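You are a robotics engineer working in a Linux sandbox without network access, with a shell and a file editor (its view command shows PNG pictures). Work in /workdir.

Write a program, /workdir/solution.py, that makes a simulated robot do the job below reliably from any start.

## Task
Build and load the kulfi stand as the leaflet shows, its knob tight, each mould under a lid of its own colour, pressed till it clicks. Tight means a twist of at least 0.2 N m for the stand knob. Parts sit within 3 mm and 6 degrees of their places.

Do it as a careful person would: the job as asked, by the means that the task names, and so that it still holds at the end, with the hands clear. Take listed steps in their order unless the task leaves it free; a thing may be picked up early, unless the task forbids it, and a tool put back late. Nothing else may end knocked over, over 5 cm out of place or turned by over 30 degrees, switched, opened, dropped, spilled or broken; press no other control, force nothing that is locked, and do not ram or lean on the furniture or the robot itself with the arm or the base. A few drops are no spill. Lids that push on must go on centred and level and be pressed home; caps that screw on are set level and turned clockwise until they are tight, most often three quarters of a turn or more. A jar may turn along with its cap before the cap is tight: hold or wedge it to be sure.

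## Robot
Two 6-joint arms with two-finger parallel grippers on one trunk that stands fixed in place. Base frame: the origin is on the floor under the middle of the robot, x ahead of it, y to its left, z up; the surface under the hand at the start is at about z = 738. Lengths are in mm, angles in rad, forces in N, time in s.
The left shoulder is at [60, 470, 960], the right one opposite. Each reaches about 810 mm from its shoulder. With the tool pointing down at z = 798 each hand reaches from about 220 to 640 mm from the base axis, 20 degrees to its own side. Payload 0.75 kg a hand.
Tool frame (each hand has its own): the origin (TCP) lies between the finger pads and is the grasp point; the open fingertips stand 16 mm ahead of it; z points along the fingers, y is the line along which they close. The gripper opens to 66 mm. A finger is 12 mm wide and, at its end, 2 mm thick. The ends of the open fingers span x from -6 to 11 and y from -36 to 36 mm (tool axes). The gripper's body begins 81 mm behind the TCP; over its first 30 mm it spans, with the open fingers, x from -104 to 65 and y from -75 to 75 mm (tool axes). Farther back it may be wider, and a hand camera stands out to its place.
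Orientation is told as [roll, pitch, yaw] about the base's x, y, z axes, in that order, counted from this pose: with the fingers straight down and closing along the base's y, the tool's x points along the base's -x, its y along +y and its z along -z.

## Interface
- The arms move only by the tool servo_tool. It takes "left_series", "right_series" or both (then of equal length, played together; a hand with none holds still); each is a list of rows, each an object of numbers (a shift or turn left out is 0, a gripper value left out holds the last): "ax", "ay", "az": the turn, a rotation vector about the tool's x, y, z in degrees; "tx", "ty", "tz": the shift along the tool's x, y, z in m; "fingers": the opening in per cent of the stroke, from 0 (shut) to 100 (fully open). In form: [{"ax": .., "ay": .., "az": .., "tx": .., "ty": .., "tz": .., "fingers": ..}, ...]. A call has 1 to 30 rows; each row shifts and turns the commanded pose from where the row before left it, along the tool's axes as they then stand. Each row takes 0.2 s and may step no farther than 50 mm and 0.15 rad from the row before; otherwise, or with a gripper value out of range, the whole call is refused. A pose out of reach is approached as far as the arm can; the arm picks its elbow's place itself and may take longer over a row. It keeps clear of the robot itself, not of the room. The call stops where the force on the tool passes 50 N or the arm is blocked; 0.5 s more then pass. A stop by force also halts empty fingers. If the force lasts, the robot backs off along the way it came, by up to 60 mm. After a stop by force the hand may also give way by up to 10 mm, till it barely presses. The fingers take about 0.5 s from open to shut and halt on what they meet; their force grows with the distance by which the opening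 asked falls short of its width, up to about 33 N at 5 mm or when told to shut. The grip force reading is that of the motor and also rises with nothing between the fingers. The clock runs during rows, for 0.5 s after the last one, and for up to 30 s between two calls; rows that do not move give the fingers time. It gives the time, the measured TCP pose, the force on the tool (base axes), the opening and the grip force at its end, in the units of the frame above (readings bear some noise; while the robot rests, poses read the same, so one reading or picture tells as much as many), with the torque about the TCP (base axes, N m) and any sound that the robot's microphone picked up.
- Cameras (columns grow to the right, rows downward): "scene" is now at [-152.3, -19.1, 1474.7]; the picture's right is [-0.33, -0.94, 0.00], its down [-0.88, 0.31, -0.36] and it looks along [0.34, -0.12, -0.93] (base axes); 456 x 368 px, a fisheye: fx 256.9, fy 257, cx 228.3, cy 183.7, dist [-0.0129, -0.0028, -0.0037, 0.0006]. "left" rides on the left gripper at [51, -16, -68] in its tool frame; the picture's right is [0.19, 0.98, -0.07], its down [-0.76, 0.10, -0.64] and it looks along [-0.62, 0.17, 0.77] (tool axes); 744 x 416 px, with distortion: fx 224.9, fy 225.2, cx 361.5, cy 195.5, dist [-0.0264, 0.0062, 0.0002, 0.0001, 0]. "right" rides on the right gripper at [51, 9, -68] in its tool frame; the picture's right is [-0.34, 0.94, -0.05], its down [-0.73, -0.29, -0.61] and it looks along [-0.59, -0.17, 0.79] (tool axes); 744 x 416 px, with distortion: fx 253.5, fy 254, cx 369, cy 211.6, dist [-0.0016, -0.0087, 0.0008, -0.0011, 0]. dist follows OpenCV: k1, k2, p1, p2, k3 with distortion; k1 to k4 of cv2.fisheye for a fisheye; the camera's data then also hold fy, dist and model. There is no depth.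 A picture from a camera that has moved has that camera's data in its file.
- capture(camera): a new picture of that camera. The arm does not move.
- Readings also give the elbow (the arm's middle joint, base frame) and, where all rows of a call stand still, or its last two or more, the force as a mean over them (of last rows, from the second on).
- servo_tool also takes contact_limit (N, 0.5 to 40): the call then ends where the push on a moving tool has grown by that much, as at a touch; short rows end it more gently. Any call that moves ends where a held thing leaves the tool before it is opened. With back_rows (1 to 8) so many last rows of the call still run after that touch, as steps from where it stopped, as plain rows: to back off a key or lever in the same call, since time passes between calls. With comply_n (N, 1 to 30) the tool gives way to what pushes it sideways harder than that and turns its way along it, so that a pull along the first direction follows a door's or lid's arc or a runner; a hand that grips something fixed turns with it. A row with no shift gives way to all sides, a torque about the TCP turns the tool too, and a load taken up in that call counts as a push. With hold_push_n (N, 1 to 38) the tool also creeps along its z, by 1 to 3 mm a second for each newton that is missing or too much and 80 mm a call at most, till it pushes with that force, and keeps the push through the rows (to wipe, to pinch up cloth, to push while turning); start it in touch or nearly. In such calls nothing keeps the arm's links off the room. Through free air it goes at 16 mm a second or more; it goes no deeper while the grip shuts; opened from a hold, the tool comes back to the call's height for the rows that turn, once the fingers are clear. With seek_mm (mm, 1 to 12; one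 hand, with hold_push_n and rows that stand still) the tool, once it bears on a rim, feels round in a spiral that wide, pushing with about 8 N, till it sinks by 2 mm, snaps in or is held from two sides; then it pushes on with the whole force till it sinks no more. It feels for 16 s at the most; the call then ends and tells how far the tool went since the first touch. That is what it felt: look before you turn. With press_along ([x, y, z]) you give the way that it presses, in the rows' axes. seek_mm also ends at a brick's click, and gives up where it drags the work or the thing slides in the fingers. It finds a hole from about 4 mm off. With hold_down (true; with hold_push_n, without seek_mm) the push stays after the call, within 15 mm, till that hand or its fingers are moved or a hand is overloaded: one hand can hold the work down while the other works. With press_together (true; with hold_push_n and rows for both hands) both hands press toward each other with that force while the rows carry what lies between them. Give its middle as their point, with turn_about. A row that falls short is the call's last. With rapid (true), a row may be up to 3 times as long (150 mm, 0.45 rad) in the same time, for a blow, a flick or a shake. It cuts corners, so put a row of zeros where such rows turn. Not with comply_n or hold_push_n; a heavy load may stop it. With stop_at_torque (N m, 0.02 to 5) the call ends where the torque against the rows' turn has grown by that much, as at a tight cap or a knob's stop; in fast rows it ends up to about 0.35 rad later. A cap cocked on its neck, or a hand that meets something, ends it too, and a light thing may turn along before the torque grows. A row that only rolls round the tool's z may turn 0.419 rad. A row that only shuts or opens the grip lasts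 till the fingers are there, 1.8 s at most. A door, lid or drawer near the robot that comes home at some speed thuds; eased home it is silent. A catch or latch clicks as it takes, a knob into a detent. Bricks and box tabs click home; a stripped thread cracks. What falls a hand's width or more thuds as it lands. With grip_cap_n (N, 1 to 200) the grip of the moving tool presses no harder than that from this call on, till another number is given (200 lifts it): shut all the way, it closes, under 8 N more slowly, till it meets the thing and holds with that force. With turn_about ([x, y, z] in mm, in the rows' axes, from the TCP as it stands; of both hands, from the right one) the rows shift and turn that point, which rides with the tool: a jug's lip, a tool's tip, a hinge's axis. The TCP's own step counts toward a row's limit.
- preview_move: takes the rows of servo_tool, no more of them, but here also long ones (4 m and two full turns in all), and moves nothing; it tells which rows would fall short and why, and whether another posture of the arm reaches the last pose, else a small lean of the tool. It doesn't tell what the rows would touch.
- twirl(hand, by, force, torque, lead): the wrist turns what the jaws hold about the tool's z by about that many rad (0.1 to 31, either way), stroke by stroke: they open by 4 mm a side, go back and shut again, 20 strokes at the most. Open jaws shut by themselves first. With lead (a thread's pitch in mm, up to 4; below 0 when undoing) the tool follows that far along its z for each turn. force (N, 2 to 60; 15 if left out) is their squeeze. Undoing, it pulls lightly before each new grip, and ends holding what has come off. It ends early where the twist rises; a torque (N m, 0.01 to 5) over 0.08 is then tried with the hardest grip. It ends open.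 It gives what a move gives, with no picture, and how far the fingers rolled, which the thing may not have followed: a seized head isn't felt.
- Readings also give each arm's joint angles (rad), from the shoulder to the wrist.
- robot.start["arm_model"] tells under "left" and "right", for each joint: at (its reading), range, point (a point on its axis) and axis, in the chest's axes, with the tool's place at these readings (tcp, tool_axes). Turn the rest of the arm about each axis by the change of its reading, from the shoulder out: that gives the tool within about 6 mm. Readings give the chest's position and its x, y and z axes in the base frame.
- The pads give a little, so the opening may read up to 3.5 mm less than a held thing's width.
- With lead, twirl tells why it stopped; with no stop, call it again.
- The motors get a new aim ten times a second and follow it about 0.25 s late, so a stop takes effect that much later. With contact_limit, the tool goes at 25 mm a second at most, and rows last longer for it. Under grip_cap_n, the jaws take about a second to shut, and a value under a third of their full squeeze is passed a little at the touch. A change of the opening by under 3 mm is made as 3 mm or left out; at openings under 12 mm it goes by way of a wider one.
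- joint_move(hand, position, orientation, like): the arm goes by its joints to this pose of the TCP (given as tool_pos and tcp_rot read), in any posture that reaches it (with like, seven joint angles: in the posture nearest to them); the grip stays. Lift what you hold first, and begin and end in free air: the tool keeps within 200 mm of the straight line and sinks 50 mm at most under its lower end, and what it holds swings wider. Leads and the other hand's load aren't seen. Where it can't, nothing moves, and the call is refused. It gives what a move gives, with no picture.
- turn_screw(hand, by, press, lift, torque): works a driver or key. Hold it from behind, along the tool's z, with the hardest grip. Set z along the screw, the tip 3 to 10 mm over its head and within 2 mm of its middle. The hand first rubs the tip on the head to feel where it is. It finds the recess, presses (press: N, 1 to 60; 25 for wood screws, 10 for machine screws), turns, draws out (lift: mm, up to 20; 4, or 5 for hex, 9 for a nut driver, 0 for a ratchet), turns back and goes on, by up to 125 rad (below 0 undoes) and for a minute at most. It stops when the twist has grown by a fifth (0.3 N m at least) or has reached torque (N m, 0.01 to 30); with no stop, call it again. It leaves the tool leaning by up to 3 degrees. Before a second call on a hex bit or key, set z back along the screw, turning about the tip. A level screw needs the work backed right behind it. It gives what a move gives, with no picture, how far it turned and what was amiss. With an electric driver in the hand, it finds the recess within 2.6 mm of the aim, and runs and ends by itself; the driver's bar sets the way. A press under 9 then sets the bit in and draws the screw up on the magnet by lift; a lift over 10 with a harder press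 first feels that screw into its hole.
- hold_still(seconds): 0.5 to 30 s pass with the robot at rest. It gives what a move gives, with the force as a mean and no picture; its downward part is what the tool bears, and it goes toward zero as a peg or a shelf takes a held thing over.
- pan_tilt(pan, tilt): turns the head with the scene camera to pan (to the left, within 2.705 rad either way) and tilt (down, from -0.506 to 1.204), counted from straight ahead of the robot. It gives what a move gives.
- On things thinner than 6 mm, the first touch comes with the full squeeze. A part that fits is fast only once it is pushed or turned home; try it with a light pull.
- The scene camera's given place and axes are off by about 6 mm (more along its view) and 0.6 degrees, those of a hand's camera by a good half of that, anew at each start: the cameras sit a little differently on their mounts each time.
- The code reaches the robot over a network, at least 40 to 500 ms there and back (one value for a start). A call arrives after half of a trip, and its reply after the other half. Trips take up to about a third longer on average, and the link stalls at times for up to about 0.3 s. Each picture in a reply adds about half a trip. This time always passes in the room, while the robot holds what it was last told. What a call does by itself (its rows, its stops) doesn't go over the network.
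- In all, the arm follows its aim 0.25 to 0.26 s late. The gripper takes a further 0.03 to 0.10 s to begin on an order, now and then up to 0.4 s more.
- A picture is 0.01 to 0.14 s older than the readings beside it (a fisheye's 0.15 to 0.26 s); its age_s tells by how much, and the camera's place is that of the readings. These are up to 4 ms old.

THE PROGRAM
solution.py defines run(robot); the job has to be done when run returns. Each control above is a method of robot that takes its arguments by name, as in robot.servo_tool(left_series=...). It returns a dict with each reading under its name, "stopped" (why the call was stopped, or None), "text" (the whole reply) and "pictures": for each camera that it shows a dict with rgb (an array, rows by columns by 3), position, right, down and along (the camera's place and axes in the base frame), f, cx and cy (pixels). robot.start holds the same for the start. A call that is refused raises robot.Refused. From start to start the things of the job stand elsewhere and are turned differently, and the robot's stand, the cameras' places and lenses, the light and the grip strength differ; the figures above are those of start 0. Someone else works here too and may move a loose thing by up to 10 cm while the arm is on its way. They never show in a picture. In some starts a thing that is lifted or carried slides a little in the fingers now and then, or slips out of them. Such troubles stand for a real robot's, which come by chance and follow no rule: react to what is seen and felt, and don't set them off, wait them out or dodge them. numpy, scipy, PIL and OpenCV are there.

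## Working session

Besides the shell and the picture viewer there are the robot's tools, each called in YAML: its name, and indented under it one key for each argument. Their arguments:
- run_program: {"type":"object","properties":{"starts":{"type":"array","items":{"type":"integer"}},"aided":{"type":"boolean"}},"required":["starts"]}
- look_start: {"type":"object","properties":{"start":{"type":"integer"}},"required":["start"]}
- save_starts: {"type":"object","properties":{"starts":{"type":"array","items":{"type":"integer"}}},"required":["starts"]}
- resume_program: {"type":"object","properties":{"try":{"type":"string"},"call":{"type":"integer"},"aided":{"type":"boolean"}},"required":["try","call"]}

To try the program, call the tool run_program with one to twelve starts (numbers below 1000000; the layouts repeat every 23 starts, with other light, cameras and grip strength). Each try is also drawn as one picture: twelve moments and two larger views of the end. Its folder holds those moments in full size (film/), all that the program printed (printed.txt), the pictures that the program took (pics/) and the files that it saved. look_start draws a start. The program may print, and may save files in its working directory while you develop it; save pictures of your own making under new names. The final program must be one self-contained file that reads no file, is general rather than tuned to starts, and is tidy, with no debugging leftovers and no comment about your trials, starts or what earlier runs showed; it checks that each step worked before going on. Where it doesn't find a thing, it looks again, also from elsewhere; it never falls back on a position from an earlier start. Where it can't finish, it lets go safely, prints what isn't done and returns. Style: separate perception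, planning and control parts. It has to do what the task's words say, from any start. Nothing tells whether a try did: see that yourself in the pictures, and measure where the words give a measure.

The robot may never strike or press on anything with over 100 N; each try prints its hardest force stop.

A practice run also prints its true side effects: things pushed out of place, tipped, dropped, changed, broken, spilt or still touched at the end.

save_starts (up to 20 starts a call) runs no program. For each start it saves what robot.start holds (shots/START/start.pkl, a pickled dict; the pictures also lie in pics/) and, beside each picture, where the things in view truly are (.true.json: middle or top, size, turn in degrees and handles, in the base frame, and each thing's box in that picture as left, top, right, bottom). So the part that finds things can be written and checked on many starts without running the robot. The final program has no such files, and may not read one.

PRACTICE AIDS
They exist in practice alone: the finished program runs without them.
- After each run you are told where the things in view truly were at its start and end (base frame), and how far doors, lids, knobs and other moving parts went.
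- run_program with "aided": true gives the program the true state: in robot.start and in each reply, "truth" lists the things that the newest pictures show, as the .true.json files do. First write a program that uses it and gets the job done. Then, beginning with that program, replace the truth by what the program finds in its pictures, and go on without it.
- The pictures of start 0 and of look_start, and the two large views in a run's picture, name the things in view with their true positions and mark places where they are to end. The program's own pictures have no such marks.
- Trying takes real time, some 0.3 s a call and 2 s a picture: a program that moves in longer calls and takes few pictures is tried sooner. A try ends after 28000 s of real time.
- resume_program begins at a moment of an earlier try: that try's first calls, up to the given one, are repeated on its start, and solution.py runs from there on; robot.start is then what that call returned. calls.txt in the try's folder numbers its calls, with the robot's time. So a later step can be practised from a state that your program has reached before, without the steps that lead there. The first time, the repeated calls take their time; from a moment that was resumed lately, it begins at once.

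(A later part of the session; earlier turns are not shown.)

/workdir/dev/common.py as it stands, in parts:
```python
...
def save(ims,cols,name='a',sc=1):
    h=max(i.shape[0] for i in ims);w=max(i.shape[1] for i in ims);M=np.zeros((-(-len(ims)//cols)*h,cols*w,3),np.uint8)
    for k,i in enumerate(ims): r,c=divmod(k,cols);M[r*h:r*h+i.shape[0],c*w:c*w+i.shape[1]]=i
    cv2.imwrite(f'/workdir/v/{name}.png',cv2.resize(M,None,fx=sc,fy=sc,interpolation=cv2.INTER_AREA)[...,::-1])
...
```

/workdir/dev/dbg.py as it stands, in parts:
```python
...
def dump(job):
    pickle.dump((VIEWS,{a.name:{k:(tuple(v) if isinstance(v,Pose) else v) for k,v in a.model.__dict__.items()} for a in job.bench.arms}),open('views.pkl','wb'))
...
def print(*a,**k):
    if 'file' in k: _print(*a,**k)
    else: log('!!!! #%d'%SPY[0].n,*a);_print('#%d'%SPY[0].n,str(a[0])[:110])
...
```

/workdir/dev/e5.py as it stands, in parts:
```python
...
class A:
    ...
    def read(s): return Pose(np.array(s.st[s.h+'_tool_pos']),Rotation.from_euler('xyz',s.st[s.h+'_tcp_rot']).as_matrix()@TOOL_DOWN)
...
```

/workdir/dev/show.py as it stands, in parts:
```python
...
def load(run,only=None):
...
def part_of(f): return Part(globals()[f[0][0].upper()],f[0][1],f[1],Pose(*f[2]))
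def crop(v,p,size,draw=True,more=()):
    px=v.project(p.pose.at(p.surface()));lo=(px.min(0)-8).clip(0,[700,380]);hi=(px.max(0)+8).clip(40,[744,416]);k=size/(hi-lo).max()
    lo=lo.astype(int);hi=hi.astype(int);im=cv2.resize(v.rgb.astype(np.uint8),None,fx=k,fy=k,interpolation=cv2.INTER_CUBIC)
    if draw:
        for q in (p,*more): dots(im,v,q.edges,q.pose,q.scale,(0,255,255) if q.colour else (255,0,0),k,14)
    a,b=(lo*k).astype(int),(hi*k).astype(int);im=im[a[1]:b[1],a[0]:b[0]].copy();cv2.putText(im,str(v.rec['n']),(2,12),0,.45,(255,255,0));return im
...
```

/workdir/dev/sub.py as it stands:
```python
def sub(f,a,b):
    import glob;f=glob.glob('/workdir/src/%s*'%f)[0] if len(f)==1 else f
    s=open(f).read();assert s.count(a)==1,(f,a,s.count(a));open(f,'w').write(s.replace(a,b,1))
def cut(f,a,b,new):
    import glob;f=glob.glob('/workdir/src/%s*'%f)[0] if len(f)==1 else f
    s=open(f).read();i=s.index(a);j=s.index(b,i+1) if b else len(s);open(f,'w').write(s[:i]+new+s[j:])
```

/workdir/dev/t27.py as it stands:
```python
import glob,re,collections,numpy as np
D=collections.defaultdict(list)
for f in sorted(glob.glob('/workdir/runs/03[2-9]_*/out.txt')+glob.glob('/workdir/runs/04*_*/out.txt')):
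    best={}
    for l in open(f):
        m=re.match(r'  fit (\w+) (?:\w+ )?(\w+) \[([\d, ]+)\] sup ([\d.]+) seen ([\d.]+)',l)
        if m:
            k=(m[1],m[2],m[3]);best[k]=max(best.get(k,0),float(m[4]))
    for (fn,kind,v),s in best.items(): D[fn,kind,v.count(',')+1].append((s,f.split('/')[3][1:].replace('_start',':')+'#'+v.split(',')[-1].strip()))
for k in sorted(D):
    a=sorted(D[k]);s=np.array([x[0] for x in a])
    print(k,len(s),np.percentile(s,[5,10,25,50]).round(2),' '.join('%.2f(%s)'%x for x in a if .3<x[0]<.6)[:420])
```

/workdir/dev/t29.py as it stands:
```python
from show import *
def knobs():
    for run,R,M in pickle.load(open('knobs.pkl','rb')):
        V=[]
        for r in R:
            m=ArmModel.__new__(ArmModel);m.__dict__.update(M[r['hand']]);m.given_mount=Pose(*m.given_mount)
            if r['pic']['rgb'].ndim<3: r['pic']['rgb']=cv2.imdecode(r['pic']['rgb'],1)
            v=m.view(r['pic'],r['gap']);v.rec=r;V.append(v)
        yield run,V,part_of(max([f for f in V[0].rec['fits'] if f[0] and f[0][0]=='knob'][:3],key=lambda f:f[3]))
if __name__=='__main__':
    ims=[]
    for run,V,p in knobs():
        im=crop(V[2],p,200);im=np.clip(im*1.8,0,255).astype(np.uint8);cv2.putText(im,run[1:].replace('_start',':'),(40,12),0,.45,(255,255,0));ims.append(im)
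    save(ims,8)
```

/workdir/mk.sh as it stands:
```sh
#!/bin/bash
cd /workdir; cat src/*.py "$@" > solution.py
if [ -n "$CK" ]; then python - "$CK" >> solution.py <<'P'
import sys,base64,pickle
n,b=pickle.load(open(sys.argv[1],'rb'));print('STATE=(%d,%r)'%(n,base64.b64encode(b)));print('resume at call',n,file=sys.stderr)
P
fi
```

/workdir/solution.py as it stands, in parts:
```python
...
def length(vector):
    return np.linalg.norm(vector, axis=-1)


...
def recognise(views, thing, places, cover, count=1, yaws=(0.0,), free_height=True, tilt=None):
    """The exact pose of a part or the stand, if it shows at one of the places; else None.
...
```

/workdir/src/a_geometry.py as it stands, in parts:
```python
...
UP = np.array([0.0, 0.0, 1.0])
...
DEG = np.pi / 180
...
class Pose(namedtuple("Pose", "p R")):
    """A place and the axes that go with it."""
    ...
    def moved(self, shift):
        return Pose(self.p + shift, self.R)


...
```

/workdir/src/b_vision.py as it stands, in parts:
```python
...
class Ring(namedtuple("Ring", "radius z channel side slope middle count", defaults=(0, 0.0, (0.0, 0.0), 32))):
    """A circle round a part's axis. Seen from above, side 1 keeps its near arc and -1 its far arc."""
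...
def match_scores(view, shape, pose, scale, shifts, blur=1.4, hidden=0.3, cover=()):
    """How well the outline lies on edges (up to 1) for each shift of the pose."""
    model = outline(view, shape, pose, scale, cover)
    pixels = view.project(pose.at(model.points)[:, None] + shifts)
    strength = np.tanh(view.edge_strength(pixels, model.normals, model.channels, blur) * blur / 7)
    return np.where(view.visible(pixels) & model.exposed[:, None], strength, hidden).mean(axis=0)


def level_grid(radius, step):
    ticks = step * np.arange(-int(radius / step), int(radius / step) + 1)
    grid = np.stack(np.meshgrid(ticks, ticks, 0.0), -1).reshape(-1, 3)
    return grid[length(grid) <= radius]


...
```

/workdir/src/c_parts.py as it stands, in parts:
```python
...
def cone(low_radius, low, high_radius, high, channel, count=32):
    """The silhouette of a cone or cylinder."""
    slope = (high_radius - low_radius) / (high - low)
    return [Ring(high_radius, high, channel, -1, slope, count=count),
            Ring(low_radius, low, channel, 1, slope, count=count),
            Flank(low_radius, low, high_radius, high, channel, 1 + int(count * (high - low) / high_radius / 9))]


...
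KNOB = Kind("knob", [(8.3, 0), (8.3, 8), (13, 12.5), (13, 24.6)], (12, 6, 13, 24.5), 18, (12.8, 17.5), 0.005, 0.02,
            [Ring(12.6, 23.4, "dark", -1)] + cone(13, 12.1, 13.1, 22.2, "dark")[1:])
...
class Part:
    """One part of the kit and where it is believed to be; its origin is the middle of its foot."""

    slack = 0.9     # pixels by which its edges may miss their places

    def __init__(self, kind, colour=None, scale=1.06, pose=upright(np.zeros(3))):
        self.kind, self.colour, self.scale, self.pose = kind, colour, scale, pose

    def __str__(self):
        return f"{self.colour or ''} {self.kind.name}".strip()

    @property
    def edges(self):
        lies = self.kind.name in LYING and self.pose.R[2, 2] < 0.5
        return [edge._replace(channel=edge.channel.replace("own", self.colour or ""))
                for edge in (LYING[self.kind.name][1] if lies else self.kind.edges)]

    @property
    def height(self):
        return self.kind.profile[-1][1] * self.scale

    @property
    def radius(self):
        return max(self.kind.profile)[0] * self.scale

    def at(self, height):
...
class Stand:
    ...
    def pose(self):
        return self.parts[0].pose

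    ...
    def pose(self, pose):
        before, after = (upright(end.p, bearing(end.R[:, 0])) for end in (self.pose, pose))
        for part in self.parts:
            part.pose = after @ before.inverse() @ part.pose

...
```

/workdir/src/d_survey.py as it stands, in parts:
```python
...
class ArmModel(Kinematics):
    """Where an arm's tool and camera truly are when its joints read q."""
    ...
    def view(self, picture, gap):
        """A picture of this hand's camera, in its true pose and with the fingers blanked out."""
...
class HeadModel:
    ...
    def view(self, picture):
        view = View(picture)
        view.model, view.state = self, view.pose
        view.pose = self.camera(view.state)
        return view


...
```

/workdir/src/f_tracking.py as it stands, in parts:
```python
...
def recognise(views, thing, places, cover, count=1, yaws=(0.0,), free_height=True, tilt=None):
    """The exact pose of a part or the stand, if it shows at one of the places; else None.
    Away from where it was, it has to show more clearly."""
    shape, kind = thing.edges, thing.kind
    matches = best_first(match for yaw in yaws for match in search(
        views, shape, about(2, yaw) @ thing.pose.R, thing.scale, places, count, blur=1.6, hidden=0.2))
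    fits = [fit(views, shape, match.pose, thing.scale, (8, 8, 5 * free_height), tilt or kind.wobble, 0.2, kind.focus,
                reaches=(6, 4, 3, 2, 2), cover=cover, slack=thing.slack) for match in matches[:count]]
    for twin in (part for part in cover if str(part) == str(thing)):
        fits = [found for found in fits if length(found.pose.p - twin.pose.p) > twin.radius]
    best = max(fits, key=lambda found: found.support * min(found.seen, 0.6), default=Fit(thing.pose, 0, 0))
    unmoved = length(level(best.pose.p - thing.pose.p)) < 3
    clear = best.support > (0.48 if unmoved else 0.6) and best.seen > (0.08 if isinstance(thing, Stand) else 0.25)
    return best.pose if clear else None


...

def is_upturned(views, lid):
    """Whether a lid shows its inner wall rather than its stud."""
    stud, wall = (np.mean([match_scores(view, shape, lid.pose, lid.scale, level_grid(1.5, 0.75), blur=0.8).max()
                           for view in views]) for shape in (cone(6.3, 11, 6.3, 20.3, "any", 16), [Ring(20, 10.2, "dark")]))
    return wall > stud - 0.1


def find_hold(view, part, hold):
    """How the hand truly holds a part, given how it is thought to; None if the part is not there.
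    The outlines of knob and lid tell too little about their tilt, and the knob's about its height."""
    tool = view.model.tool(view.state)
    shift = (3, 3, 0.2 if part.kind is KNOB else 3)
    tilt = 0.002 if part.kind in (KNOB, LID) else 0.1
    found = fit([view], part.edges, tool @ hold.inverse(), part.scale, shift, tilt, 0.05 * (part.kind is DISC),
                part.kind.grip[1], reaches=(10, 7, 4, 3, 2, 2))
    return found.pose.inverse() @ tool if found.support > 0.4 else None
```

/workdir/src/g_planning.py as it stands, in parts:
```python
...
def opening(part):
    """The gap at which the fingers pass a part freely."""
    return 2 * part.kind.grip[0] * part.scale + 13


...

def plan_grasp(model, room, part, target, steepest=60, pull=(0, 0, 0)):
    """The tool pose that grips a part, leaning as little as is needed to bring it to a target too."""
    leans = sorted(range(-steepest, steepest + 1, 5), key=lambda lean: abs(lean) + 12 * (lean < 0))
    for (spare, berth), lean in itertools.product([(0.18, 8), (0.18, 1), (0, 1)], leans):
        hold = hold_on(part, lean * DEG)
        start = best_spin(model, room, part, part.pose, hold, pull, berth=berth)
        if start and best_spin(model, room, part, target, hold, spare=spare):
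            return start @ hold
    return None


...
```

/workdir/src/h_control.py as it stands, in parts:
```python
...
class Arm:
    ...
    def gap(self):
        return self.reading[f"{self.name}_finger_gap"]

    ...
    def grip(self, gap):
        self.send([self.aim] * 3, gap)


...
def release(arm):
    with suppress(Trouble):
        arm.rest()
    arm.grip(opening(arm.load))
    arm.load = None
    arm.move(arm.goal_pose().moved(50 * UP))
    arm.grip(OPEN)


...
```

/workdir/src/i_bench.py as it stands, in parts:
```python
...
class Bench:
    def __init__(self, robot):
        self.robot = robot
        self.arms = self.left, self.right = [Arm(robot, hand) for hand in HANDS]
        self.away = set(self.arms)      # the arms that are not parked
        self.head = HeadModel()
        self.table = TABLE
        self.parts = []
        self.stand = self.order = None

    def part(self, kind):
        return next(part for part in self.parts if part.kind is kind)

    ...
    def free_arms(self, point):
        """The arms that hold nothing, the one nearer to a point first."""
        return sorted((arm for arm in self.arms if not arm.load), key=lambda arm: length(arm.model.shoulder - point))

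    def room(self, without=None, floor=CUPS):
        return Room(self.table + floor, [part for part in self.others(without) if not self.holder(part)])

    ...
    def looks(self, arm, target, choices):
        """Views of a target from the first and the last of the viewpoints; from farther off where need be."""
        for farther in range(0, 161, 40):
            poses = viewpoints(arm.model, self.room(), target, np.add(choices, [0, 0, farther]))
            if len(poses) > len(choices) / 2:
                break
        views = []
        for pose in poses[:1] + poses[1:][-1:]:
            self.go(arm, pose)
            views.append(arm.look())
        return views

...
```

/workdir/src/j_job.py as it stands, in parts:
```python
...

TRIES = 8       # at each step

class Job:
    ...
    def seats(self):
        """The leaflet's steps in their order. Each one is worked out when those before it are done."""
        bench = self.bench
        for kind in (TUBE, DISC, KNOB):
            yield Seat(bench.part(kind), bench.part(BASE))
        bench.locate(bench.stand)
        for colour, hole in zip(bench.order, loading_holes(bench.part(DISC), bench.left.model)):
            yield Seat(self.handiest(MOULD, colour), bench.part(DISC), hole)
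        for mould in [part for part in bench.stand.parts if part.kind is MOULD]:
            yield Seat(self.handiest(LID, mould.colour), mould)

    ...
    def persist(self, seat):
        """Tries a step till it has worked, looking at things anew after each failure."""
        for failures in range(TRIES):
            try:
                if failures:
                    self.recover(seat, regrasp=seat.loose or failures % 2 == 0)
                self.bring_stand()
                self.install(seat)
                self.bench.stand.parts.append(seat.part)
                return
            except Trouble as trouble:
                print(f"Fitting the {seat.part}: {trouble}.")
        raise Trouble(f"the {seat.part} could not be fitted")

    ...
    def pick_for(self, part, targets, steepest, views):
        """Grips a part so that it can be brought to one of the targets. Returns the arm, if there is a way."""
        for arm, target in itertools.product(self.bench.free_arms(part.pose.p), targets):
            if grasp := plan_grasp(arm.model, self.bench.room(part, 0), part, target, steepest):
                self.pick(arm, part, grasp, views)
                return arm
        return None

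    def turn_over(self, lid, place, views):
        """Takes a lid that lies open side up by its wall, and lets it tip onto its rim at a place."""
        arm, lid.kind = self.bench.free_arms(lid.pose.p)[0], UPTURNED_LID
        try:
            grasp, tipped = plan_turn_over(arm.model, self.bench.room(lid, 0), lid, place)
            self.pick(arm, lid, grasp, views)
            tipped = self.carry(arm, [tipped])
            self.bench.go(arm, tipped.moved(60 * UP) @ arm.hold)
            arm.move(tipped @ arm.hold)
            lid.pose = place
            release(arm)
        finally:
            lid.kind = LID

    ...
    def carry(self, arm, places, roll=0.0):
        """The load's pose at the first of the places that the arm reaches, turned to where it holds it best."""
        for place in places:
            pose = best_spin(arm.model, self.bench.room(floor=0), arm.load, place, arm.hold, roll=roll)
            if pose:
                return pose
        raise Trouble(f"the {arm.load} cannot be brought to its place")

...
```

View /workdir/v/a.png

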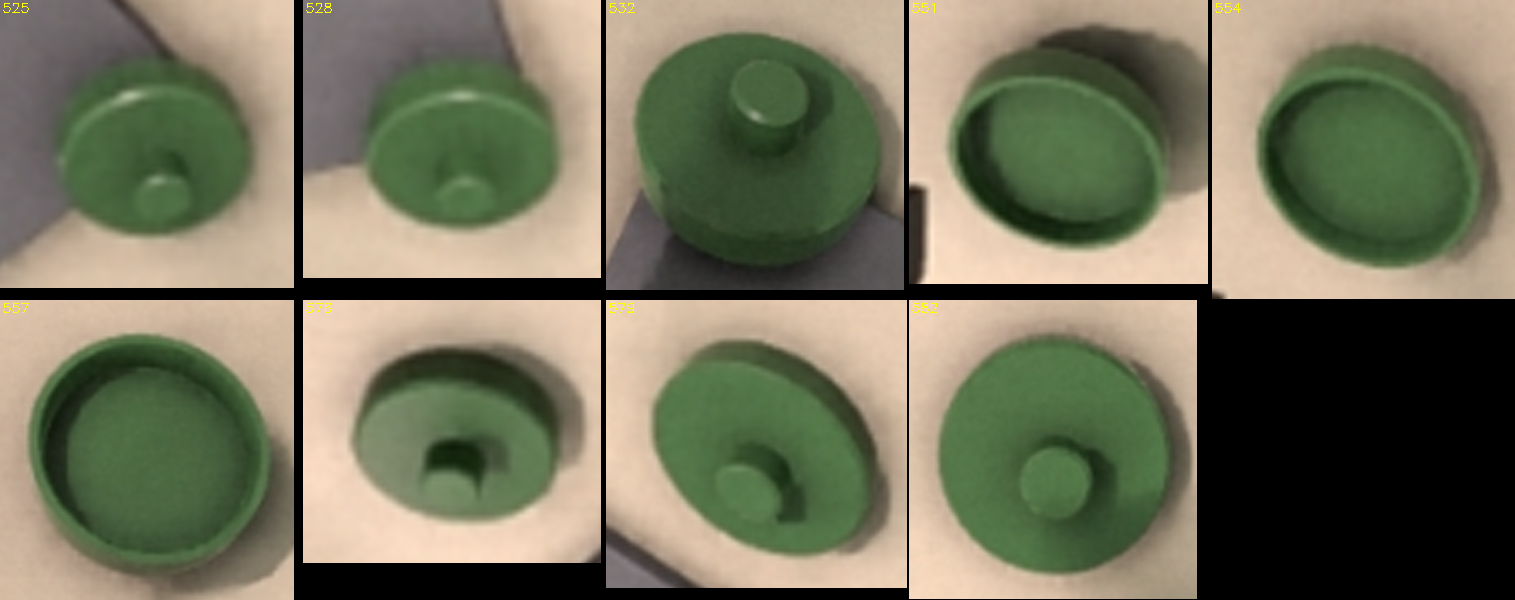

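```bash
cd /workdir/dev && cat > t31.py <<'E'
from show import *
import re
DATA=[]
for f in sorted(glob.glob('/workdir/runs/03[0-9]_*/out.txt')+glob.glob('/workdir/runs/04*_*/out.txt')):
    run=f.split('/')[3];L={}
    for l in open(f):
        m=re.match(r'  fit recognise (\w+) lid \[(\d+), (\d+)\] sup ([\d.]+) seen ([\d.]+)',l)
        if m and float(m[4])>.6 and float(m[5])>.3: L[int(m[2]),int(m[3])]=1
    if not L: continue
    try: R,M=pickle.load(open(f'/workdir/runs/{run}/views.pkl','rb'))
    except Exception as e: print(run,e);continue
    for ns in L: DATA.append((run,[r for r in R if r['n'] in ns],M))
pickle.dump(DATA,open('lids.pkl','wb'));print(len(DATA))
E
python t31.py; cat > t32.py <<'E'
from show import *
def lids():
    for run,R,M in pickle.load(open('lids.pkl','rb')):
        V=[]
        for r in R:
            m=ArmModel.__new__(ArmModel);m.__dict__.update(M[r['hand']]);m.given_mount=Pose(*m.given_mount)
            v=m.view(dict(r['pic'],rgb=cv2.imdecode(r['pic']['rgb'],1) if r['pic']['rgb'].ndim<3 else r['pic']['rgb']),r['gap']);v.rec=r;V.append(v)
        F=[f for f in V[0].rec['fits'] if f[0] and f[0][0]=='lid']
        yield run,V,part_of(F[0] if F[0][3]>.6 else max(F,key=lambda f:f[3]))
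if __name__=='__main__':
    rows=[]
    for run,V,p in lids():
        sc=[np.mean([match_scores(v,sh,p.pose,p.scale,level_grid(1.5,.75),blur=.8).max() for v in V]) for sh in (cone(6.3,11,6.3,20.3,'any',16),[Ring(20,10.2,'dark')],[Ring(20,10.2,'dark',-1)],[Ring(20,3,'light',-1)])]
        rows.append((sc[1]-sc[0],run,V[0].rec['n'],p.colour,np.array(sc)))
    for r in sorted(rows,reverse=True)[:14]: print('%.2f'%r[0],*r[1:])
    print()
    for r in sorted(rows,key=lambda r:r[4][0]-r[4][2])[:14]: print('%.2f'%(r[4][2]-r[4][0]),*r[1:])
E
python t32.py
```

```text
145
0.55 030_start101 763 yellow [0.26 0.81 0.88 0.15]
0.55 030_start101 814 yellow [0.25 0.79 0.85 0.18]
0.54 030_start101 788 yellow [0.24 0.79 0.86 0.15]
0.54 031_start101 786 yellow [0.24 0.78 0.85 0.18]
0.49 040_start150 551 green [0.29 0.77 0.96 0.28]
0.36 036_start119 593 green [0.33 0.7  0.97 0.42]
0.29 030_start101 757 yellow [0.33 0.61 0.87 0.2 ]
0.24 040_start150 525 green [ 0.45  0.69  0.92 -0.11]
0.17 036_start119 568 green [ 0.51  0.69  0.91 -0.13]
0.10 034_start114 641 yellow [0.3  0.4  0.57 0.26]
0.10 034_start114 593 yellow [0.44 0.54 0.94 0.5 ]
0.08 034_start114 692 yellow [0.31 0.39 0.54 0.27]
0.07 034_start114 617 yellow [0.31 0.39 0.54 0.23]
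0.07 034_start114 741 yellow [0.31 0.37 0.53 0.26]

0.68 040_start150 551 green [0.29 0.77 0.96 0.28]
0.64 036_start119 593 green [0.33 0.7  0.97 0.42]
0.62 030_start101 763 yellow [0.26 0.81 0.88 0.15]
0.61 030_start101 788 yellow [0.24 0.79 0.86 0.15]
0.60 031_start101 786 yellow [0.24 0.78 0.85 0.18]
0.60 030_start101 814 yellow [0.25 0.79 0.85 0.18]
0.54 030_start101 757 yellow [0.33 0.61 0.87 0.2 ]
0.50 034_start114 593 yellow [0.44 0.54 0.94 0.5 ]
0.47 040_start150 525 green [ 0.45  0.69  0.92 -0.11]
0.40 036_start119 568 green [ 0.51  0.69  0.91 -0.13]
0.27 034_start114 641 yellow [0.3  0.4  0.57 0.26]
0.24 030_start103 950 yellow [ 0.55  0.42  0.79 -0.05]
0.23 034_start114 692 yellow [0.31 0.39 0.54 0.27]
0.23 034_start114 716 yellow [0.32 0.37 0.54 0.25]
```

```bash
cd /workdir/dev && cat > t33.py <<'E'
from t32 import *
rows=[];ims=[]
for run,V,p in lids():
    sc=[np.mean([match_scores(v,sh,p.pose,p.scale,level_grid(1.5,.75),blur=.8).max() for v in V]) for sh in (cone(6.3,11,6.3,20.3,'any',16),[Ring(20,10.2,'dark')],[Ring(20,3,'light',-1)],[Ring(20,1.5,'light',-1)])]
    rows.append((run,V[0].rec['n'],p.colour,np.array(sc),crop(V[0],p,130,False)))
rows.sort(key=lambda r:r[3][0]-r[3][2])
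for r in rows[:30]: print('%.2f'%(r[3][2]-r[3][0]),*r[:4])
save([r[4] for r in rows[:30]],10)
E
python t33.py
```

```text
0.09 036_start119 593 green [0.33 0.7  0.42 0.43]
0.06 034_start114 593 yellow [0.44 0.54 0.5  0.45]
-0.00 040_start150 551 green [0.29 0.77 0.28 0.3 ]
-0.04 034_start114 641 yellow [0.3  0.4  0.26 0.27]
-0.04 034_start114 692 yellow [0.31 0.39 0.27 0.29]
-0.05 034_start114 741 yellow [0.31 0.37 0.26 0.28]
-0.06 031_start101 786 yellow [0.24 0.78 0.18 0.22]
-0.06 030_start101 814 yellow [0.25 0.79 0.18 0.19]
-0.07 034_start114 716 yellow [0.32 0.37 0.25 0.27]
-0.07 034_start114 665 yellow [0.32 0.38 0.24 0.27]
-0.08 034_start114 617 yellow [0.31 0.39 0.23 0.26]
-0.10 030_start101 788 yellow [0.24 0.79 0.15 0.17]
-0.11 030_start101 763 yellow [0.26 0.81 0.15 0.19]
-0.12 030_start101 757 yellow [0.33 0.61 0.2  0.2 ]
-0.31 040_start157 642 pink [0.51 0.15 0.2  0.19]
-0.38 036_start120 595 green [0.43 0.1  0.05 0.04]
-0.39 032_start109 590 pink [ 0.47 -0.1   0.07  0.07]
-0.39 036_start140 1083 green [0.46 0.07 0.07 0.06]
-0.41 036_start140 992 pink [ 0.49 -0.16  0.08  0.1 ]
-0.42 031_start101 853 green [0.5  0.08 0.09 0.07]
-0.42 036_start140 909 green [0.49 0.09 0.07 0.06]
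-0.43 036_start120 475 green [0.46 0.08 0.03 0.04]
-0.44 032_start109 548 green [0.46 0.13 0.02 0.01]
-0.44 036_start120 556 pink [ 0.53 -0.13  0.09  0.09]
-0.45 034_start116 873 pink [0.49 0.22 0.04 0.04]
-0.46 032_start109 457 pink [ 0.54 -0.11  0.09  0.09]
-0.46 034_start114 565 yellow [0.49 0.05 0.04 0.03]
-0.46 036_start140 869 pink [ 0.52 -0.2   0.06  0.07]
-0.46 034_start116 822 pink [ 0.53 -0.01  0.08  0.08]
-0.46 036_start120 667 pink [ 0.54 -0.16  0.08  0.09]
```

View /workdir/v/a.png

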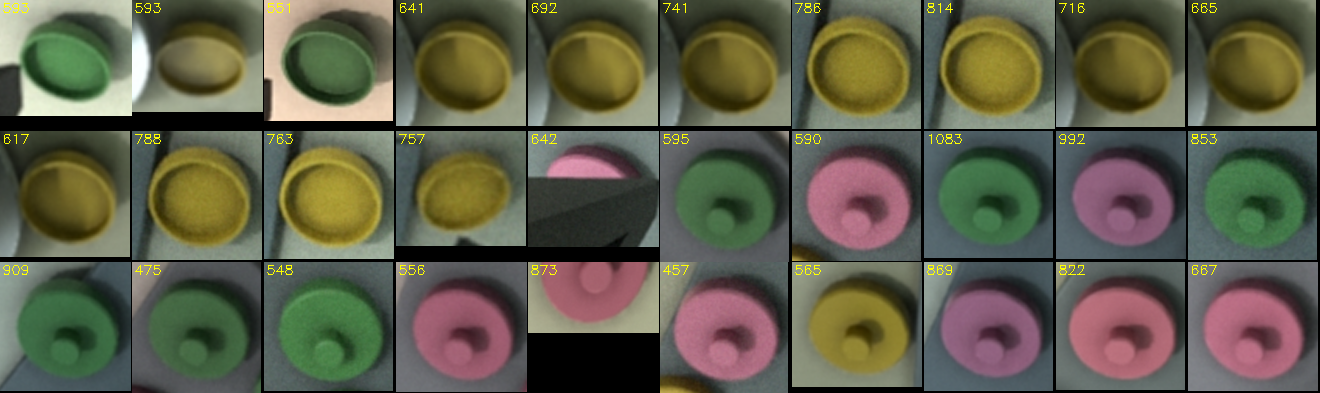

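```bash
cd /workdir/dev && cat sub.py && python - <<'E'
from sub import *
cut('f','def is_upturned','def find_hold','''def is_upturned(views, lid):
    """Whether a lid shows the top and the foot of its inner wall rather than its stud."""
    shapes = cone(6.3, 11, 6.3, 20.3, "any", 16), [Ring(20, 10.2, "dark")], [Ring(20, 2, "light", -1)]
    stud, top, foot = (np.mean([match_scores(view, shape, lid.pose, lid.scale, level_grid(1.5, 0.75), blur=0.8).max()
                                for view in views]) for shape in shapes)
    return min(top + 0.1, foot + 0.25) > stud


''')
sub('f','''    shape, kind = thing.edges, thing.kind
''','''    shape, kind = thing.edges, thing.kind
    free_height = free_height and (kind is not KNOB or len(views) > 1)
''')
sub('f','''    Away from where it was, it has to show more clearly."""''','''    Away from where it was, it has to show more clearly. One view does not tell the knob's height."""''')
sub('f','reaches=(10, 7, 4, 3, 2, 2))','reaches=(10, 7, 4, 3, 2, 2), slack=part.slack)')
sub('c','''    slack = 0.9     # pixels by which its edges may miss their places

''','')
sub('c','''    @property
    def height(self):''','''    @property
    def slack(self):
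        """Pixels by which its edges may miss their places; the knob is fluted."""
        return 1.3 if self.kind is KNOB else 0.9

    @property
    def height(self):''')
sub('h','''    arm.grip(opening(arm.load))
    arm.load = None''','''    arm.grip(max(opening(arm.load), arm.gap() + 10))
    arm.load = None''')
sub('j','tipped = self.carry(arm, [tipped])','tipped = self.carry(arm, [tipped.moved(rise * UP) for rise in (0, 10, 20)])')
sub('g','steepest=60, pull=(0, 0, 0)):','steepest=60, pull=(0, 0, 0), roll=0.0):')
sub('g','part.pose, hold, pull, berth=berth)','part.pose, hold, pull, roll, berth=berth)')
sub('i','''        self.stand = self.order = None
''','''        self.stand = self.order = None
        self.skew = 0                   # degrees by which viewpoints are turned off the usual ones
''')
sub('i','np.add(choices, [0, 0, farther])','np.add(choices, [self.skew, 0, farther])')
sub('j','TRIES = 8       # at each step','SKEWS = (0, 0, 15, -15, 30, -30, 8, -8, 22, -22)    # one for each try at a step, so that the tries differ')
sub('j','for failures in range(TRIES):','for failures, self.bench.skew in enumerate(SKEWS):')
sub('j','''        for arm, target in itertools.product(self.bench.free_arms(part.pose.p), targets):
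            if grasp := plan_grasp(arm.model, self.bench.room(part, 0), part, target, steepest):''','''        bench = self.bench
        for arm, target in itertools.product(bench.free_arms(part.pose.p), targets):
            if grasp := plan_grasp(arm.model, bench.room(part, 0), part, target, steepest, roll=4 * bench.skew * DEG):''')
E
cd ..; for r in 163; do grep -n -B6 -A10 'stand \[321\]' runs/040_start$r/out.txt | grep -v settle | cut -c1-190; done; grep -h "tighten\| screw" runs/040*/out.txt; grep -h "^   #" runs/040*/out.txt | sed 's/#[0-9]* //; s/[0-9.]\+/N/g' | cut -c1-200 | sort | uniq -c | sort -rn | head -20
```

```text
def sub(f,a,b):
    import glob;f=glob.glob('/workdir/src/%s*'%f)[0] if len(f)==1 else f
    s=open(f).read();assert s.count(a)==1,(f,a,s.count(a));open(f,'w').write(s.replace(a,b,1))
def cut(f,a,b,new):
    import glob;f=glob.glob('/workdir/src/%s*'%f)[0] if len(f)==1 else f
    s=open(f).read();i=s.index(a);j=s.index(b,i+1) if b else len(s);open(f,'w').write(s[:i]+new+s[j:])
104-  fit recognise pink mould [308, 311] sup 0.29 seen 0.93 p [721.4 326.3 749.8] d [-5.1 -1.   8.2] ax [-0.4  1. ]
105-  fit recognise pink mould [314] sup 0.81 seen 1.00 p [660.4 255.  741.7] d [-1.2 -0.3 -0.6] ax [0.5 0.1]
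106-  fit recognise pink mould [308, 311, 314] sup 0.85 seen 1.00 p [661.1 254.8 741.6] d [-0.3 -0.2 -0.1] ax [ 0.3 -0.1]
108-  take l 4 calls #318 [661.1 254.8 741.6] gap 39.6 M -0.05 Fz 5 lean 25 T None
109-  fit find_hold pink mould [321] sup 0.81 seen 0.67 p [361.6 -14.  814.4] d [-0.5  0.7  1. ] ax [-0.  -0.2]
110:  fit recognise stand [321] sup 0.30 seen 0.09 p [331.2  39.  732.9] d [-0.7  0.4  0. ] ax [0. 0.]
111:  fit recognise stand [321] sup 0.29 seen 0.15 p [375.8  66.5 732.9] d [-1.1  0.4  0. ] ax [0. 0.]
112:  fit recognise stand [321] sup 0.30 seen 0.09 p [331.2  39.  732.9] d [-0.7  0.4  0. ] ax [0. 0.]
113:  fit recognise stand [321] sup 0.37 seen 0.15 p [321.2  16.  732.9] d [-0.7 -0.1  0. ] ax [0. 0.]
114-  fit recognise stand [326, 329] sup 0.74 seen 0.70 p [314.3  20.5 733.8] d [-0.1 -0.7  1. ] ax [-0.1  0.1]
115-  fit recognise stand [326, 329] sup 0.74 seen 0.70 p [314.3  20.5 733.8] d [-0.1 -0.7  1. ] ax [-0.1  0.1]
116-  fit recognise stand [326, 329] sup 0.74 seen 0.70 p [314.3  20.5 733.8] d [-0.1 -0.7  1. ] ax [-0.1  0.1]
117-  fit find_hold pink mould [334] sup 0.84 seen 0.67 p [362.1 -14.7 812.5] d [0.  0.  0.1] ax [ 0.  -0.2]
118-  fit recognise stand [334] sup 0.38 seen 0.03 p [299.5  25.4 733.8] d [ 0.1 -0.1  0. ] ax [0. 0.]
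119-  fit recognise stand [334] sup 0.34 seen 0.14 p [372.1  62.3 733.8] d [-2.2 -0.6  0. ] ax [0. 0.]
120-  fit recognise stand [334] sup 0.25 seen 0.03 p [304.1  30.7 733.8] d [-0.2  0.2  0. ] ax [0. 0.]
121-  fit recognise stand [334] sup 0.17 seen 0.15 p [321.5  16.3 733.8] d [-0.3  0.8  0. ] ax [0. 0.]
123-  lower l 5 calls #340 [364.  -17.5 744. ] gap 39.6 M 0.03 Fz 12 to [362.4 -14.4 744. ]
  tighten r 6 calls #278 [316.   19.9 815.4] gap 27.0 M 0.46 Fz 9
  screw r 72 calls #278 [316.   19.9 815.4] gap 27.0 M 0.46 Fz 9
  tighten r 6 calls #264 [330.3  23.2 827.1] gap 28.6 M 0.57 Fz 12
  screw r 81 calls #264 [330.3  23.2 827.1] gap 28.6 M 0.57 Fz 12
  tighten r 8 calls #282 [316.6  23.3 823.1] gap 28.4 M 0.42 Fz 5
  screw r 74 calls #282 [316.6  23.3 823.1] gap 28.4 M 0.42 Fz 5
  tighten r 8 calls #267 [311.1  14.9 811.2] gap 26.8 M 0.46 Fz 7
  screw r 74 calls #267 [311.1  14.9 811.2] gap 26.8 M 0.46 Fz 7
  tighten r 6 calls #262 [313.2  18.3 804.3] gap 26.6 M 0.39 Fz 4
  screw r 72 calls #262 [313.2  18.3 804.3] gap 26.6 M 0.39 Fz 4
     30    servo_tool: heard: snap
      5    servo_tool: stopped in row N (right hand): the torque grew by the amount asked; the commanded pose is now the measured one
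```

```bash
cd /workdir && ./mk.sh dev/dbg.py && python -c "import ast;ast.parse(open('solution.py').read())" && cd dev && python - <<'E'
from t32 import *
print(sum(is_upturned(V,p) for run,V,p in lids()))
from t29 import knobs
for run,V,p in knobs():
    q=recognise([V[2]],p,p.pose.p+level_grid(4,1),[]);print(q and length(q.p-p.pose.p).round(1),end=' ')
E
```

```text
14
0.3 0.3 0.5 0.3 0.3 0.8 0.6 0.1 0.7 0.6 0.4 0.8 0.1 0.4 0.3 0.4 0.6 0.1 0.2 0.7 0.4 0.4 0.3 0.2 0.9 0.5 0.6 0.2 0.2 
```

run_program:
  starts: [168,142,161,162,143,144]

```text
start 168: the program ran to its end; ended at 2206 s after 788 calls; force stops 0; side effects: none; picture: runs/041_start168/film.png
truly, at the start (base frame, mm): kulfi stand base middle [547.0, 27.0, 783.0], turned -102.0 degrees; spacer tube middle [615.0, -140.0, 771.0], turned -123.0 degrees; mould holder disc middle [611.0, -301.0, 757.0], turned 103.0 degrees; pistachio kulfi mould middle [690.0, 375.0, 799.0], turned -136.0 degrees; mango kulfi mould middle [606.0, 304.0, 799.0], turned 103.0 degrees; rose kulfi mould middle [671.0, 216.0, 799.0], turned 68.0 degrees; pistachio kulfi mould middle [597.0, 225.0, 799.0], turned -127.0 degrees; mango kulfi mould middle [616.0, 384.0, 799.0], turned -131.0 degrees; rose kulfi mould middle [680.0, 295.0, 799.0], turned -158.0 degrees; stand knob middle [429.0, -335.0, 761.0], turned 24.0 degrees; green mould lid middle [443.0, 417.0, 759.0], turned 39.0 degrees; yellow mould lid middle [527.0, 237.0, 759.0], turned -83.0 degrees; pink mould lid middle [524.0, 301.0, 759.0], turned -155.0 degrees; green mould lid middle [534.0, 389.0, 759.0], turned -86.0 degrees; yellow mould lid middle [442.0, 242.0, 759.0], turned 160.0 degrees; pink mould lid middle [457.0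, 310.0, 759.0], turned 52.0 degrees
truly, at the end (base frame, mm): kulfi stand base middle [329.0, 24.0, 783.0], turned -75.0 degrees; mould holder disc middle [329.0, 24.0, 807.0], turned 153.0 degrees; pistachio kulfi mould middle [690.0, 375.0, 799.0], turned -136.0 degrees; mango kulfi mould middle [606.0, 304.0, 799.0], turned 103.0 degrees; rose kulfi mould middle [676.0, 213.0, 800.0], turned 71.0 degrees; pistachio kulfi mould middle [635.0, 239.0, 786.0], turned -40.0 degrees; mango kulfi mould middle [333.0, -42.0, 801.0], turned 175.0 degrees; rose kulfi mould middle [388.0, -8.0, 801.0], turned 146.0 degrees; stand knob middle [329.0, 24.0, 830.0], turned 16.0 degrees; green mould lid middle [443.0, 417.0, 759.0], turned 39.0 degrees; yellow mould lid middle [527.0, 237.0, 759.0], turned -83.0 degrees; pink mould lid middle [524.0, 301.0, 759.0], turned -155.0 degrees; green mould lid middle [534.0, 389.0, 759.0], turned -86.0 degrees; yellow mould lid middle [442.0, 242.0, 759.0], turned 160.0 degrees; pink mould lid middle [457.0, 310.0, 759.0], turned 52.0 degrees; lid board middle [550.0, -254.0, 752.0], turned -77.0 degrees
#339 Fitting the green mould: stopped in row 10 (left hand): the held thing left the tool; the commanded pose is no
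#429 Fitting the green mould: the green mould was not found.
#517 Fitting the green mould: the green mould was not found.
#599 Fitting the green mould: the green mould was not found.
#681 Fitting the green mould: the green mould was not found.
#734 Fitting the green mould: no grip suits its seat.
#746 Fitting the green mould: no grip suits its seat.
#759 Fitting the green mould: no grip suits its seat.
#771 Fitting the green mould: no grip suits its seat.
#784 Fitting the green mould: no grip suits its seat.
#784 STOP the green mould could not be fitted

start 142: the program ran to its end; ended at 1709 s after 781 calls; force stops 0; side effects: none; picture: runs/041_start142/film.png
truly, at the start (base frame, mm): kulfi stand base middle [529.0, 83.0, 785.0], turned -99.0 degrees; spacer tube middle [451.0, -129.0, 774.0], turned 123.0 degrees; mould holder disc middle [594.0, -151.0, 761.0], turned -48.0 degrees; pistachio kulfi mould middle [662.0, 438.0, 799.0], turned 5.0 degrees; rose kulfi mould middle [668.0, 294.0, 799.0], turned -89.0 degrees; mango kulfi mould middle [598.0, 363.0, 799.0], turned -79.0 degrees; pistachio kulfi mould middle [601.0, 291.0, 799.0], turned 91.0 degrees; rose kulfi mould middle [665.0, 366.0, 799.0], turned 29.0 degrees; mango kulfi mould middle [595.0, 435.0, 799.0], turned -167.0 degrees; stand knob middle [443.0, -237.0, 765.0], turned 121.0 degrees; green mould lid middle [460.0, 490.0, 759.0], turned -80.0 degrees; pink mould lid middle [528.0, 371.0, 763.0], turned 126.0 degrees; yellow mould lid middle [534.0, 294.0, 763.0], turned 174.0 degrees; green mould lid middle [524.0, 443.0, 763.0], turned -22.0 degrees; pink mould lid middle [463.0, 355.0, 763.0], turned -165.0 degrees; yellow mould lid middle [459.0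, 278.0, 763.0], turned -156.0 degrees
truly, at the end (base frame, mm): kulfi stand base middle [312.0, 31.0, 785.0], turned -79.0 degrees; mould holder disc middle [311.0, 31.0, 806.0], turned -14.0 degrees; pistachio kulfi mould middle [353.0, 74.0, 801.0], turned -41.0 degrees; mango kulfi mould middle [255.0, 45.0, 801.0], turned -132.0 degrees; pistachio kulfi mould middle [270.0, -12.0, 801.0], turned 47.0 degrees; rose kulfi mould middle [328.0, -27.0, 801.0], turned -44.0 degrees; mango kulfi mould middle [369.0, 17.0, 801.0], turned 141.0 degrees; stand knob middle [312.0, 31.0, 827.0], turned 21.0 degrees; green mould lid middle [270.0, -12.0, 851.0], turned -27.0 degrees; pink mould lid middle [295.0, 89.0, 851.0], turned 79.0 degrees; yellow mould lid middle [255.0, 45.0, 851.0], turned 129.0 degrees; green mould lid middle [353.0, 74.0, 851.0], turned -80.0 degrees; pink mould lid middle [328.0, -27.0, 851.0], turned 159.0 degrees; yellow mould lid middle [369.0, 17.0, 851.0], turned 174.0 degrees; mould board middle [572.0, 363.0, 763.0], turned -87.0 degrees
#777 ALL DONE

start 161: the program ran to its end; ended at 1861 s after 838 calls; force stops 0; side effects: none; picture: runs/041_start161/film.png
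truly, at the start (base frame, mm): kulfi stand base middle [482.0, 10.0, 777.0], turned -87.0 degrees; spacer tube middle [664.0, -79.0, 759.0], turned -166.0 degrees; mould holder disc middle [641.0, -256.0, 754.0], turned 1.0 degrees; pistachio kulfi mould middle [613.0, 345.0, 791.0], turned 40.0 degrees; rose kulfi mould middle [631.0, 204.0, 791.0], turned -66.0 degrees; mango kulfi mould middle [556.0, 266.0, 791.0], turned -63.0 degrees; pistachio kulfi mould middle [565.0, 196.0, 791.0], turned -18.0 degrees; rose kulfi mould middle [622.0, 274.0, 791.0], turned -121.0 degrees; mango kulfi mould middle [548.0, 336.0, 791.0], turned -171.0 degrees; stand knob middle [415.0, -123.0, 750.0], turned -39.0 degrees; green mould lid middle [406.0, 421.0, 748.0], turned -169.0 degrees; pink mould lid middle [496.0, 254.0, 755.0], turned 100.0 degrees; yellow mould lid middle [503.0, 178.0, 755.0], turned 56.0 degrees; green mould lid middle [474.0, 319.0, 755.0], turned -90.0 degrees; pink mould lid middle [426.0, 256.0, 755.0], turned 102.0 degrees; yellow mould lid middle [441.0, 174.0, 755.0], turned -7.0 degrees
truly, at the end (base frame, mm): kulfi stand base middle [316.0, 14.0, 777.0], turned -34.0 degrees; mould holder disc middle [315.0, 14.0, 798.0], turned 31.0 degrees; pistachio kulfi mould middle [265.0, -15.0, 793.0], turned -15.0 degrees; rose kulfi mould middle [317.0, -44.0, 793.0], turned -128.0 degrees; mango kulfi mould middle [367.0, -15.0, 793.0], turned 144.0 degrees; stand knob middle [316.0, 14.0, 819.0], turned -60.0 degrees; green mould lid middle [265.0, -15.0, 842.0], turned 130.0 degrees; pink mould lid middle [316.0, 72.0, 842.0], turned 70.0 degrees; yellow mould lid middle [265.0, 42.0, 842.0], turned 26.0 degrees; green mould lid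 middle [366.0, 44.0, 842.0], turned -119.0 degrees; pink mould lid middle [317.0, -44.0, 842.0], turned 28.0 degrees; yellow mould lid middle [367.0, -15.0, 842.0], turned -31.0 degrees; mould board middle [532.0, 264.0, 756.0], turned -83.0 degrees; lid board middle [588.0, -255.0, 750.0], turned -81.0 degrees
#559 Fitting the yellow lid: it does not show on its seat.
#834 ALL DONE

start 162: the program ran to its end; ended at 1559 s after 714 calls; force stops 0; side effects: none; picture: runs/041_start162/film.png
truly, at the start (base frame, mm): kulfi stand base middle [442.0, 101.0, 785.0], turned -78.0 degrees; spacer tube middle [613.0, -3.0, 767.0], turned 129.0 degrees; mould holder disc middle [569.0, -167.0, 762.0], turned 97.0 degrees; pistachio kulfi mould middle [651.0, 428.0, 799.0], turned 128.0 degrees; rose kulfi mould middle [641.0, 287.0, 799.0], turned -73.0 degrees; mango kulfi mould middle [580.0, 363.0, 799.0], turned 147.0 degrees; pistachio kulfi mould middle [575.0, 292.0, 799.0], turned -98.0 degrees; rose kulfi mould middle [646.0, 358.0, 799.0], turned 151.0 degrees; mango kulfi mould middle [585.0, 433.0, 799.0], turned 60.0 degrees; stand knob middle [394.0, -180.0, 758.0], turned -166.0 degrees; green mould lid middle [396.0, 424.0, 756.0], turned 104.0 degrees; pink mould lid middle [518.0, 355.0, 763.0], turned 105.0 degrees; yellow mould lid middle [503.0, 285.0, 763.0], turned 114.0 degrees; green mould lid middle [495.0, 474.0, 763.0], turned -169.0 degrees; pink mould lid middle [456.0, 386.0, 763.0], turned -166.0 degrees; yellow mould lid middle [450.0, 306.0, 763.0], turned -148.0 degrees
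truly, at the end (base frame, mm): kulfi stand base middle [309.0, 17.0, 785.0], turned -94.0 degrees; mould holder disc middle [309.0, 16.0, 806.0], turned -137.0 degrees; mango kulfi mould middle [252.0, 34.0, 801.0], turned 108.0 degrees; pistachio kulfi mould middle [266.0, -24.0, 801.0], turned -142.0 degrees; rose kulfi mould middle [323.0, -41.0, 801.0], turned 79.0 degrees; mango kulfi mould middle [365.0, -1.0, 801.0], turned 9.0 degrees; stand knob middle [309.0, 17.0, 826.0], turned -97.0 degrees; green mould lid middle [266.0, -24.0, 850.0], turned 45.0 degrees; pink mould lid middle [295.0, 73.0, 850.0], turned 60.0 degrees; yellow mould lid middle [252.0, 34.0, 850.0], turned 70.0 degrees; green mould lid middle [351.0, 56.0, 850.0], turned 136.0 degrees; pink mould lid middle [322.0, -40.0, 850.0], turned -170.0 degrees; yellow mould lid middle [365.0, -1.0, 850.0], turned 176.0 degrees; mould board middle [556.0, 365.0, 763.0], turned -94.0 degrees
#710 ALL DONE

start 143: the program ran to its end; ended at 1679 s after 756 calls; force stops 0; side effects: none; picture: runs/041_start143/film.png
truly, at the start (base frame, mm): kulfi stand base middle [572.0, 4.0, 785.0], turned 89.0 degrees; spacer tube middle [449.0, -349.0, 774.0], turned 158.0 degrees; mould holder disc middle [585.0, -240.0, 761.0], turned -176.0 degrees; rose kulfi mould middle [623.0, 220.0, 799.0], turned -86.0 degrees; mango kulfi mould middle [554.0, 292.0, 799.0], turned -147.0 degrees; pistachio kulfi mould middle [620.0, 366.0, 799.0], turned -147.0 degrees; rose kulfi mould middle [622.0, 293.0, 799.0], turned -112.0 degrees; mango kulfi mould middle [552.0, 365.0, 799.0], turned -144.0 degrees; pistachio kulfi mould middle [555.0, 218.0, 799.0], turned 114.0 degrees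; stand knob middle [430.0, -181.0, 764.0], turned -105.0 degrees; pink mould lid middle [491.0, 283.0, 762.0], turned 138.0 degrees; yellow mould lid middle [491.0, 215.0, 762.0], turned 49.0 degrees; green mould lid middle [418.0, 367.0, 762.0], turned 123.0 degrees; pink mould lid middle [426.0, 292.0, 762.0], turned 145.0 degrees; yellow mould lid middle [406.0, 145.0, 754.0], turned 98.0 degrees; green mould lid middle [478.0, 375.0, 762.0], turned 179.0 degrees
truly, at the end (base frame, mm): kulfi stand base middle [309.0, 30.0, 785.0], turned 71.0 degrees; mould holder disc middle [309.0, 29.0, 806.0], turned -92.0 degrees; rose kulfi mould middle [312.0, 90.0, 801.0], turned -152.0 degrees; mango kulfi mould middle [259.0, 62.0, 801.0], turned 169.0 degrees; pistachio kulfi mould middle [255.0, 1.0, 801.0], turned 161.0 degrees; rose kulfi mould middle [307.0, -32.0, 801.0], turned -120.0 degrees; mango kulfi mould middle [360.0, -4.0, 801.0], turned 169.0 degrees; pistachio kulfi mould middle [363.0, 57.0, 801.0], turned 84.0 degrees; stand knob middle [309.0, 30.0, 828.0], turned -133.0 degrees; pink mould lid middle [312.0, 90.0, 852.0], turned 102.0 degrees; yellow mould lid middle [259.0, 62.0, 852.0], turned 12.0 degrees; green mould lid middle [363.0, 57.0, 852.0], turned 85.0 degrees; pink mould lid middle [307.0, -32.0, 852.0], turned 108.0 degrees; yellow mould lid middle [360.0, -4.0, 852.0], turned 105.0 degrees; green mould lid middle [255.0, 1.0, 852.0], turned 127.0 degrees; mould board middle [529.0, 291.0, 762.0], turned -89.0 degrees
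#752 ALL DONE

start 144: the program ran to its end; ended at 1398 s after 684 calls; force stops 0; side effects: none; picture: runs/041_start144/film.png
truly, at the start (base frame, mm): kulfi stand base middle [465.0, -22.0, 786.0], turned -116.0 degrees; spacer tube middle [379.0, -365.0, 775.0], turned 157.0 degrees; mould holder disc middle [508.0, -281.0, 761.0], turned 71.0 degrees; pistachio kulfi mould middle [640.0, 315.0, 801.0], turned -63.0 degrees; rose kulfi mould middle [641.0, 163.0, 801.0], turned -87.0 degrees; mango kulfi mould middle [570.0, 239.0, 801.0], turned 6.0 degrees; pistachio kulfi mould middle [570.0, 163.0, 801.0], turned 79.0 degrees; rose kulfi mould middle [641.0, 239.0, 801.0], turned -170.0 degrees; mango kulfi mould middle [569.0, 315.0, 801.0], turned 75.0 degrees; stand knob middle [378.0, -223.0, 765.0], turned -10.0 degrees; green mould lid middle [408.0, 343.0, 762.0], turned 19.0 degrees; pink mould lid middle [490.0, 228.0, 763.0], turned 137.0 degrees; yellow mould lid middle [505.0, 155.0, 763.0], turned 130.0 degrees; green mould lid middle [519.0, 359.0, 763.0], turned -157.0 degrees; pink mould lid middle [426.0, 234.0, 763.0], turned -145.0 degrees; yellow mould lid middle [422.0, 167.0, 763.0], turned 110.0 degrees
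truly, at the end (base frame, mm): kulfi stand base middle [322.0, 14.0, 786.0], turned -138.0 degrees; mould holder disc middle [323.0, 15.0, 808.0], turned 97.0 degrees; mango kulfi mould middle [266.0, 39.0, 803.0], turned -43.0 degrees; pistachio kulfi mould middle [274.0, -23.0, 803.0], turned 43.0 degrees; rose kulfi mould middle [331.0, -47.0, 803.0], turned 153.0 degrees; mango kulfi mould middle [381.0, -9.0, 803.0], turned 36.0 degrees; stand knob middle [322.0, 14.0, 831.0], turned -156.0 degrees; green mould lid middle [273.0, -23.0, 856.0], turned 169.0 degrees; pink mould lid middle [315.0, 77.0, 856.0], turned 107.0 degrees; yellow mould lid middle [266.0, 39.0, 856.0], turned 101.0 degrees; green mould lid middle [374.0, 53.0, 856.0], turned 166.0 degrees; pink mould lid middle [331.0, -47.0, 856.0], turned -177.0 degrees; yellow mould lid middle [381.0, -9.0, 856.0], turned 96.0 degrees; lid board middle [459.0, -282.0, 757.0], turned -95.0 degrees; mould board middle [543.0, 240.0, 763.0], turned -90.0 degrees
#680 ALL DONE
```

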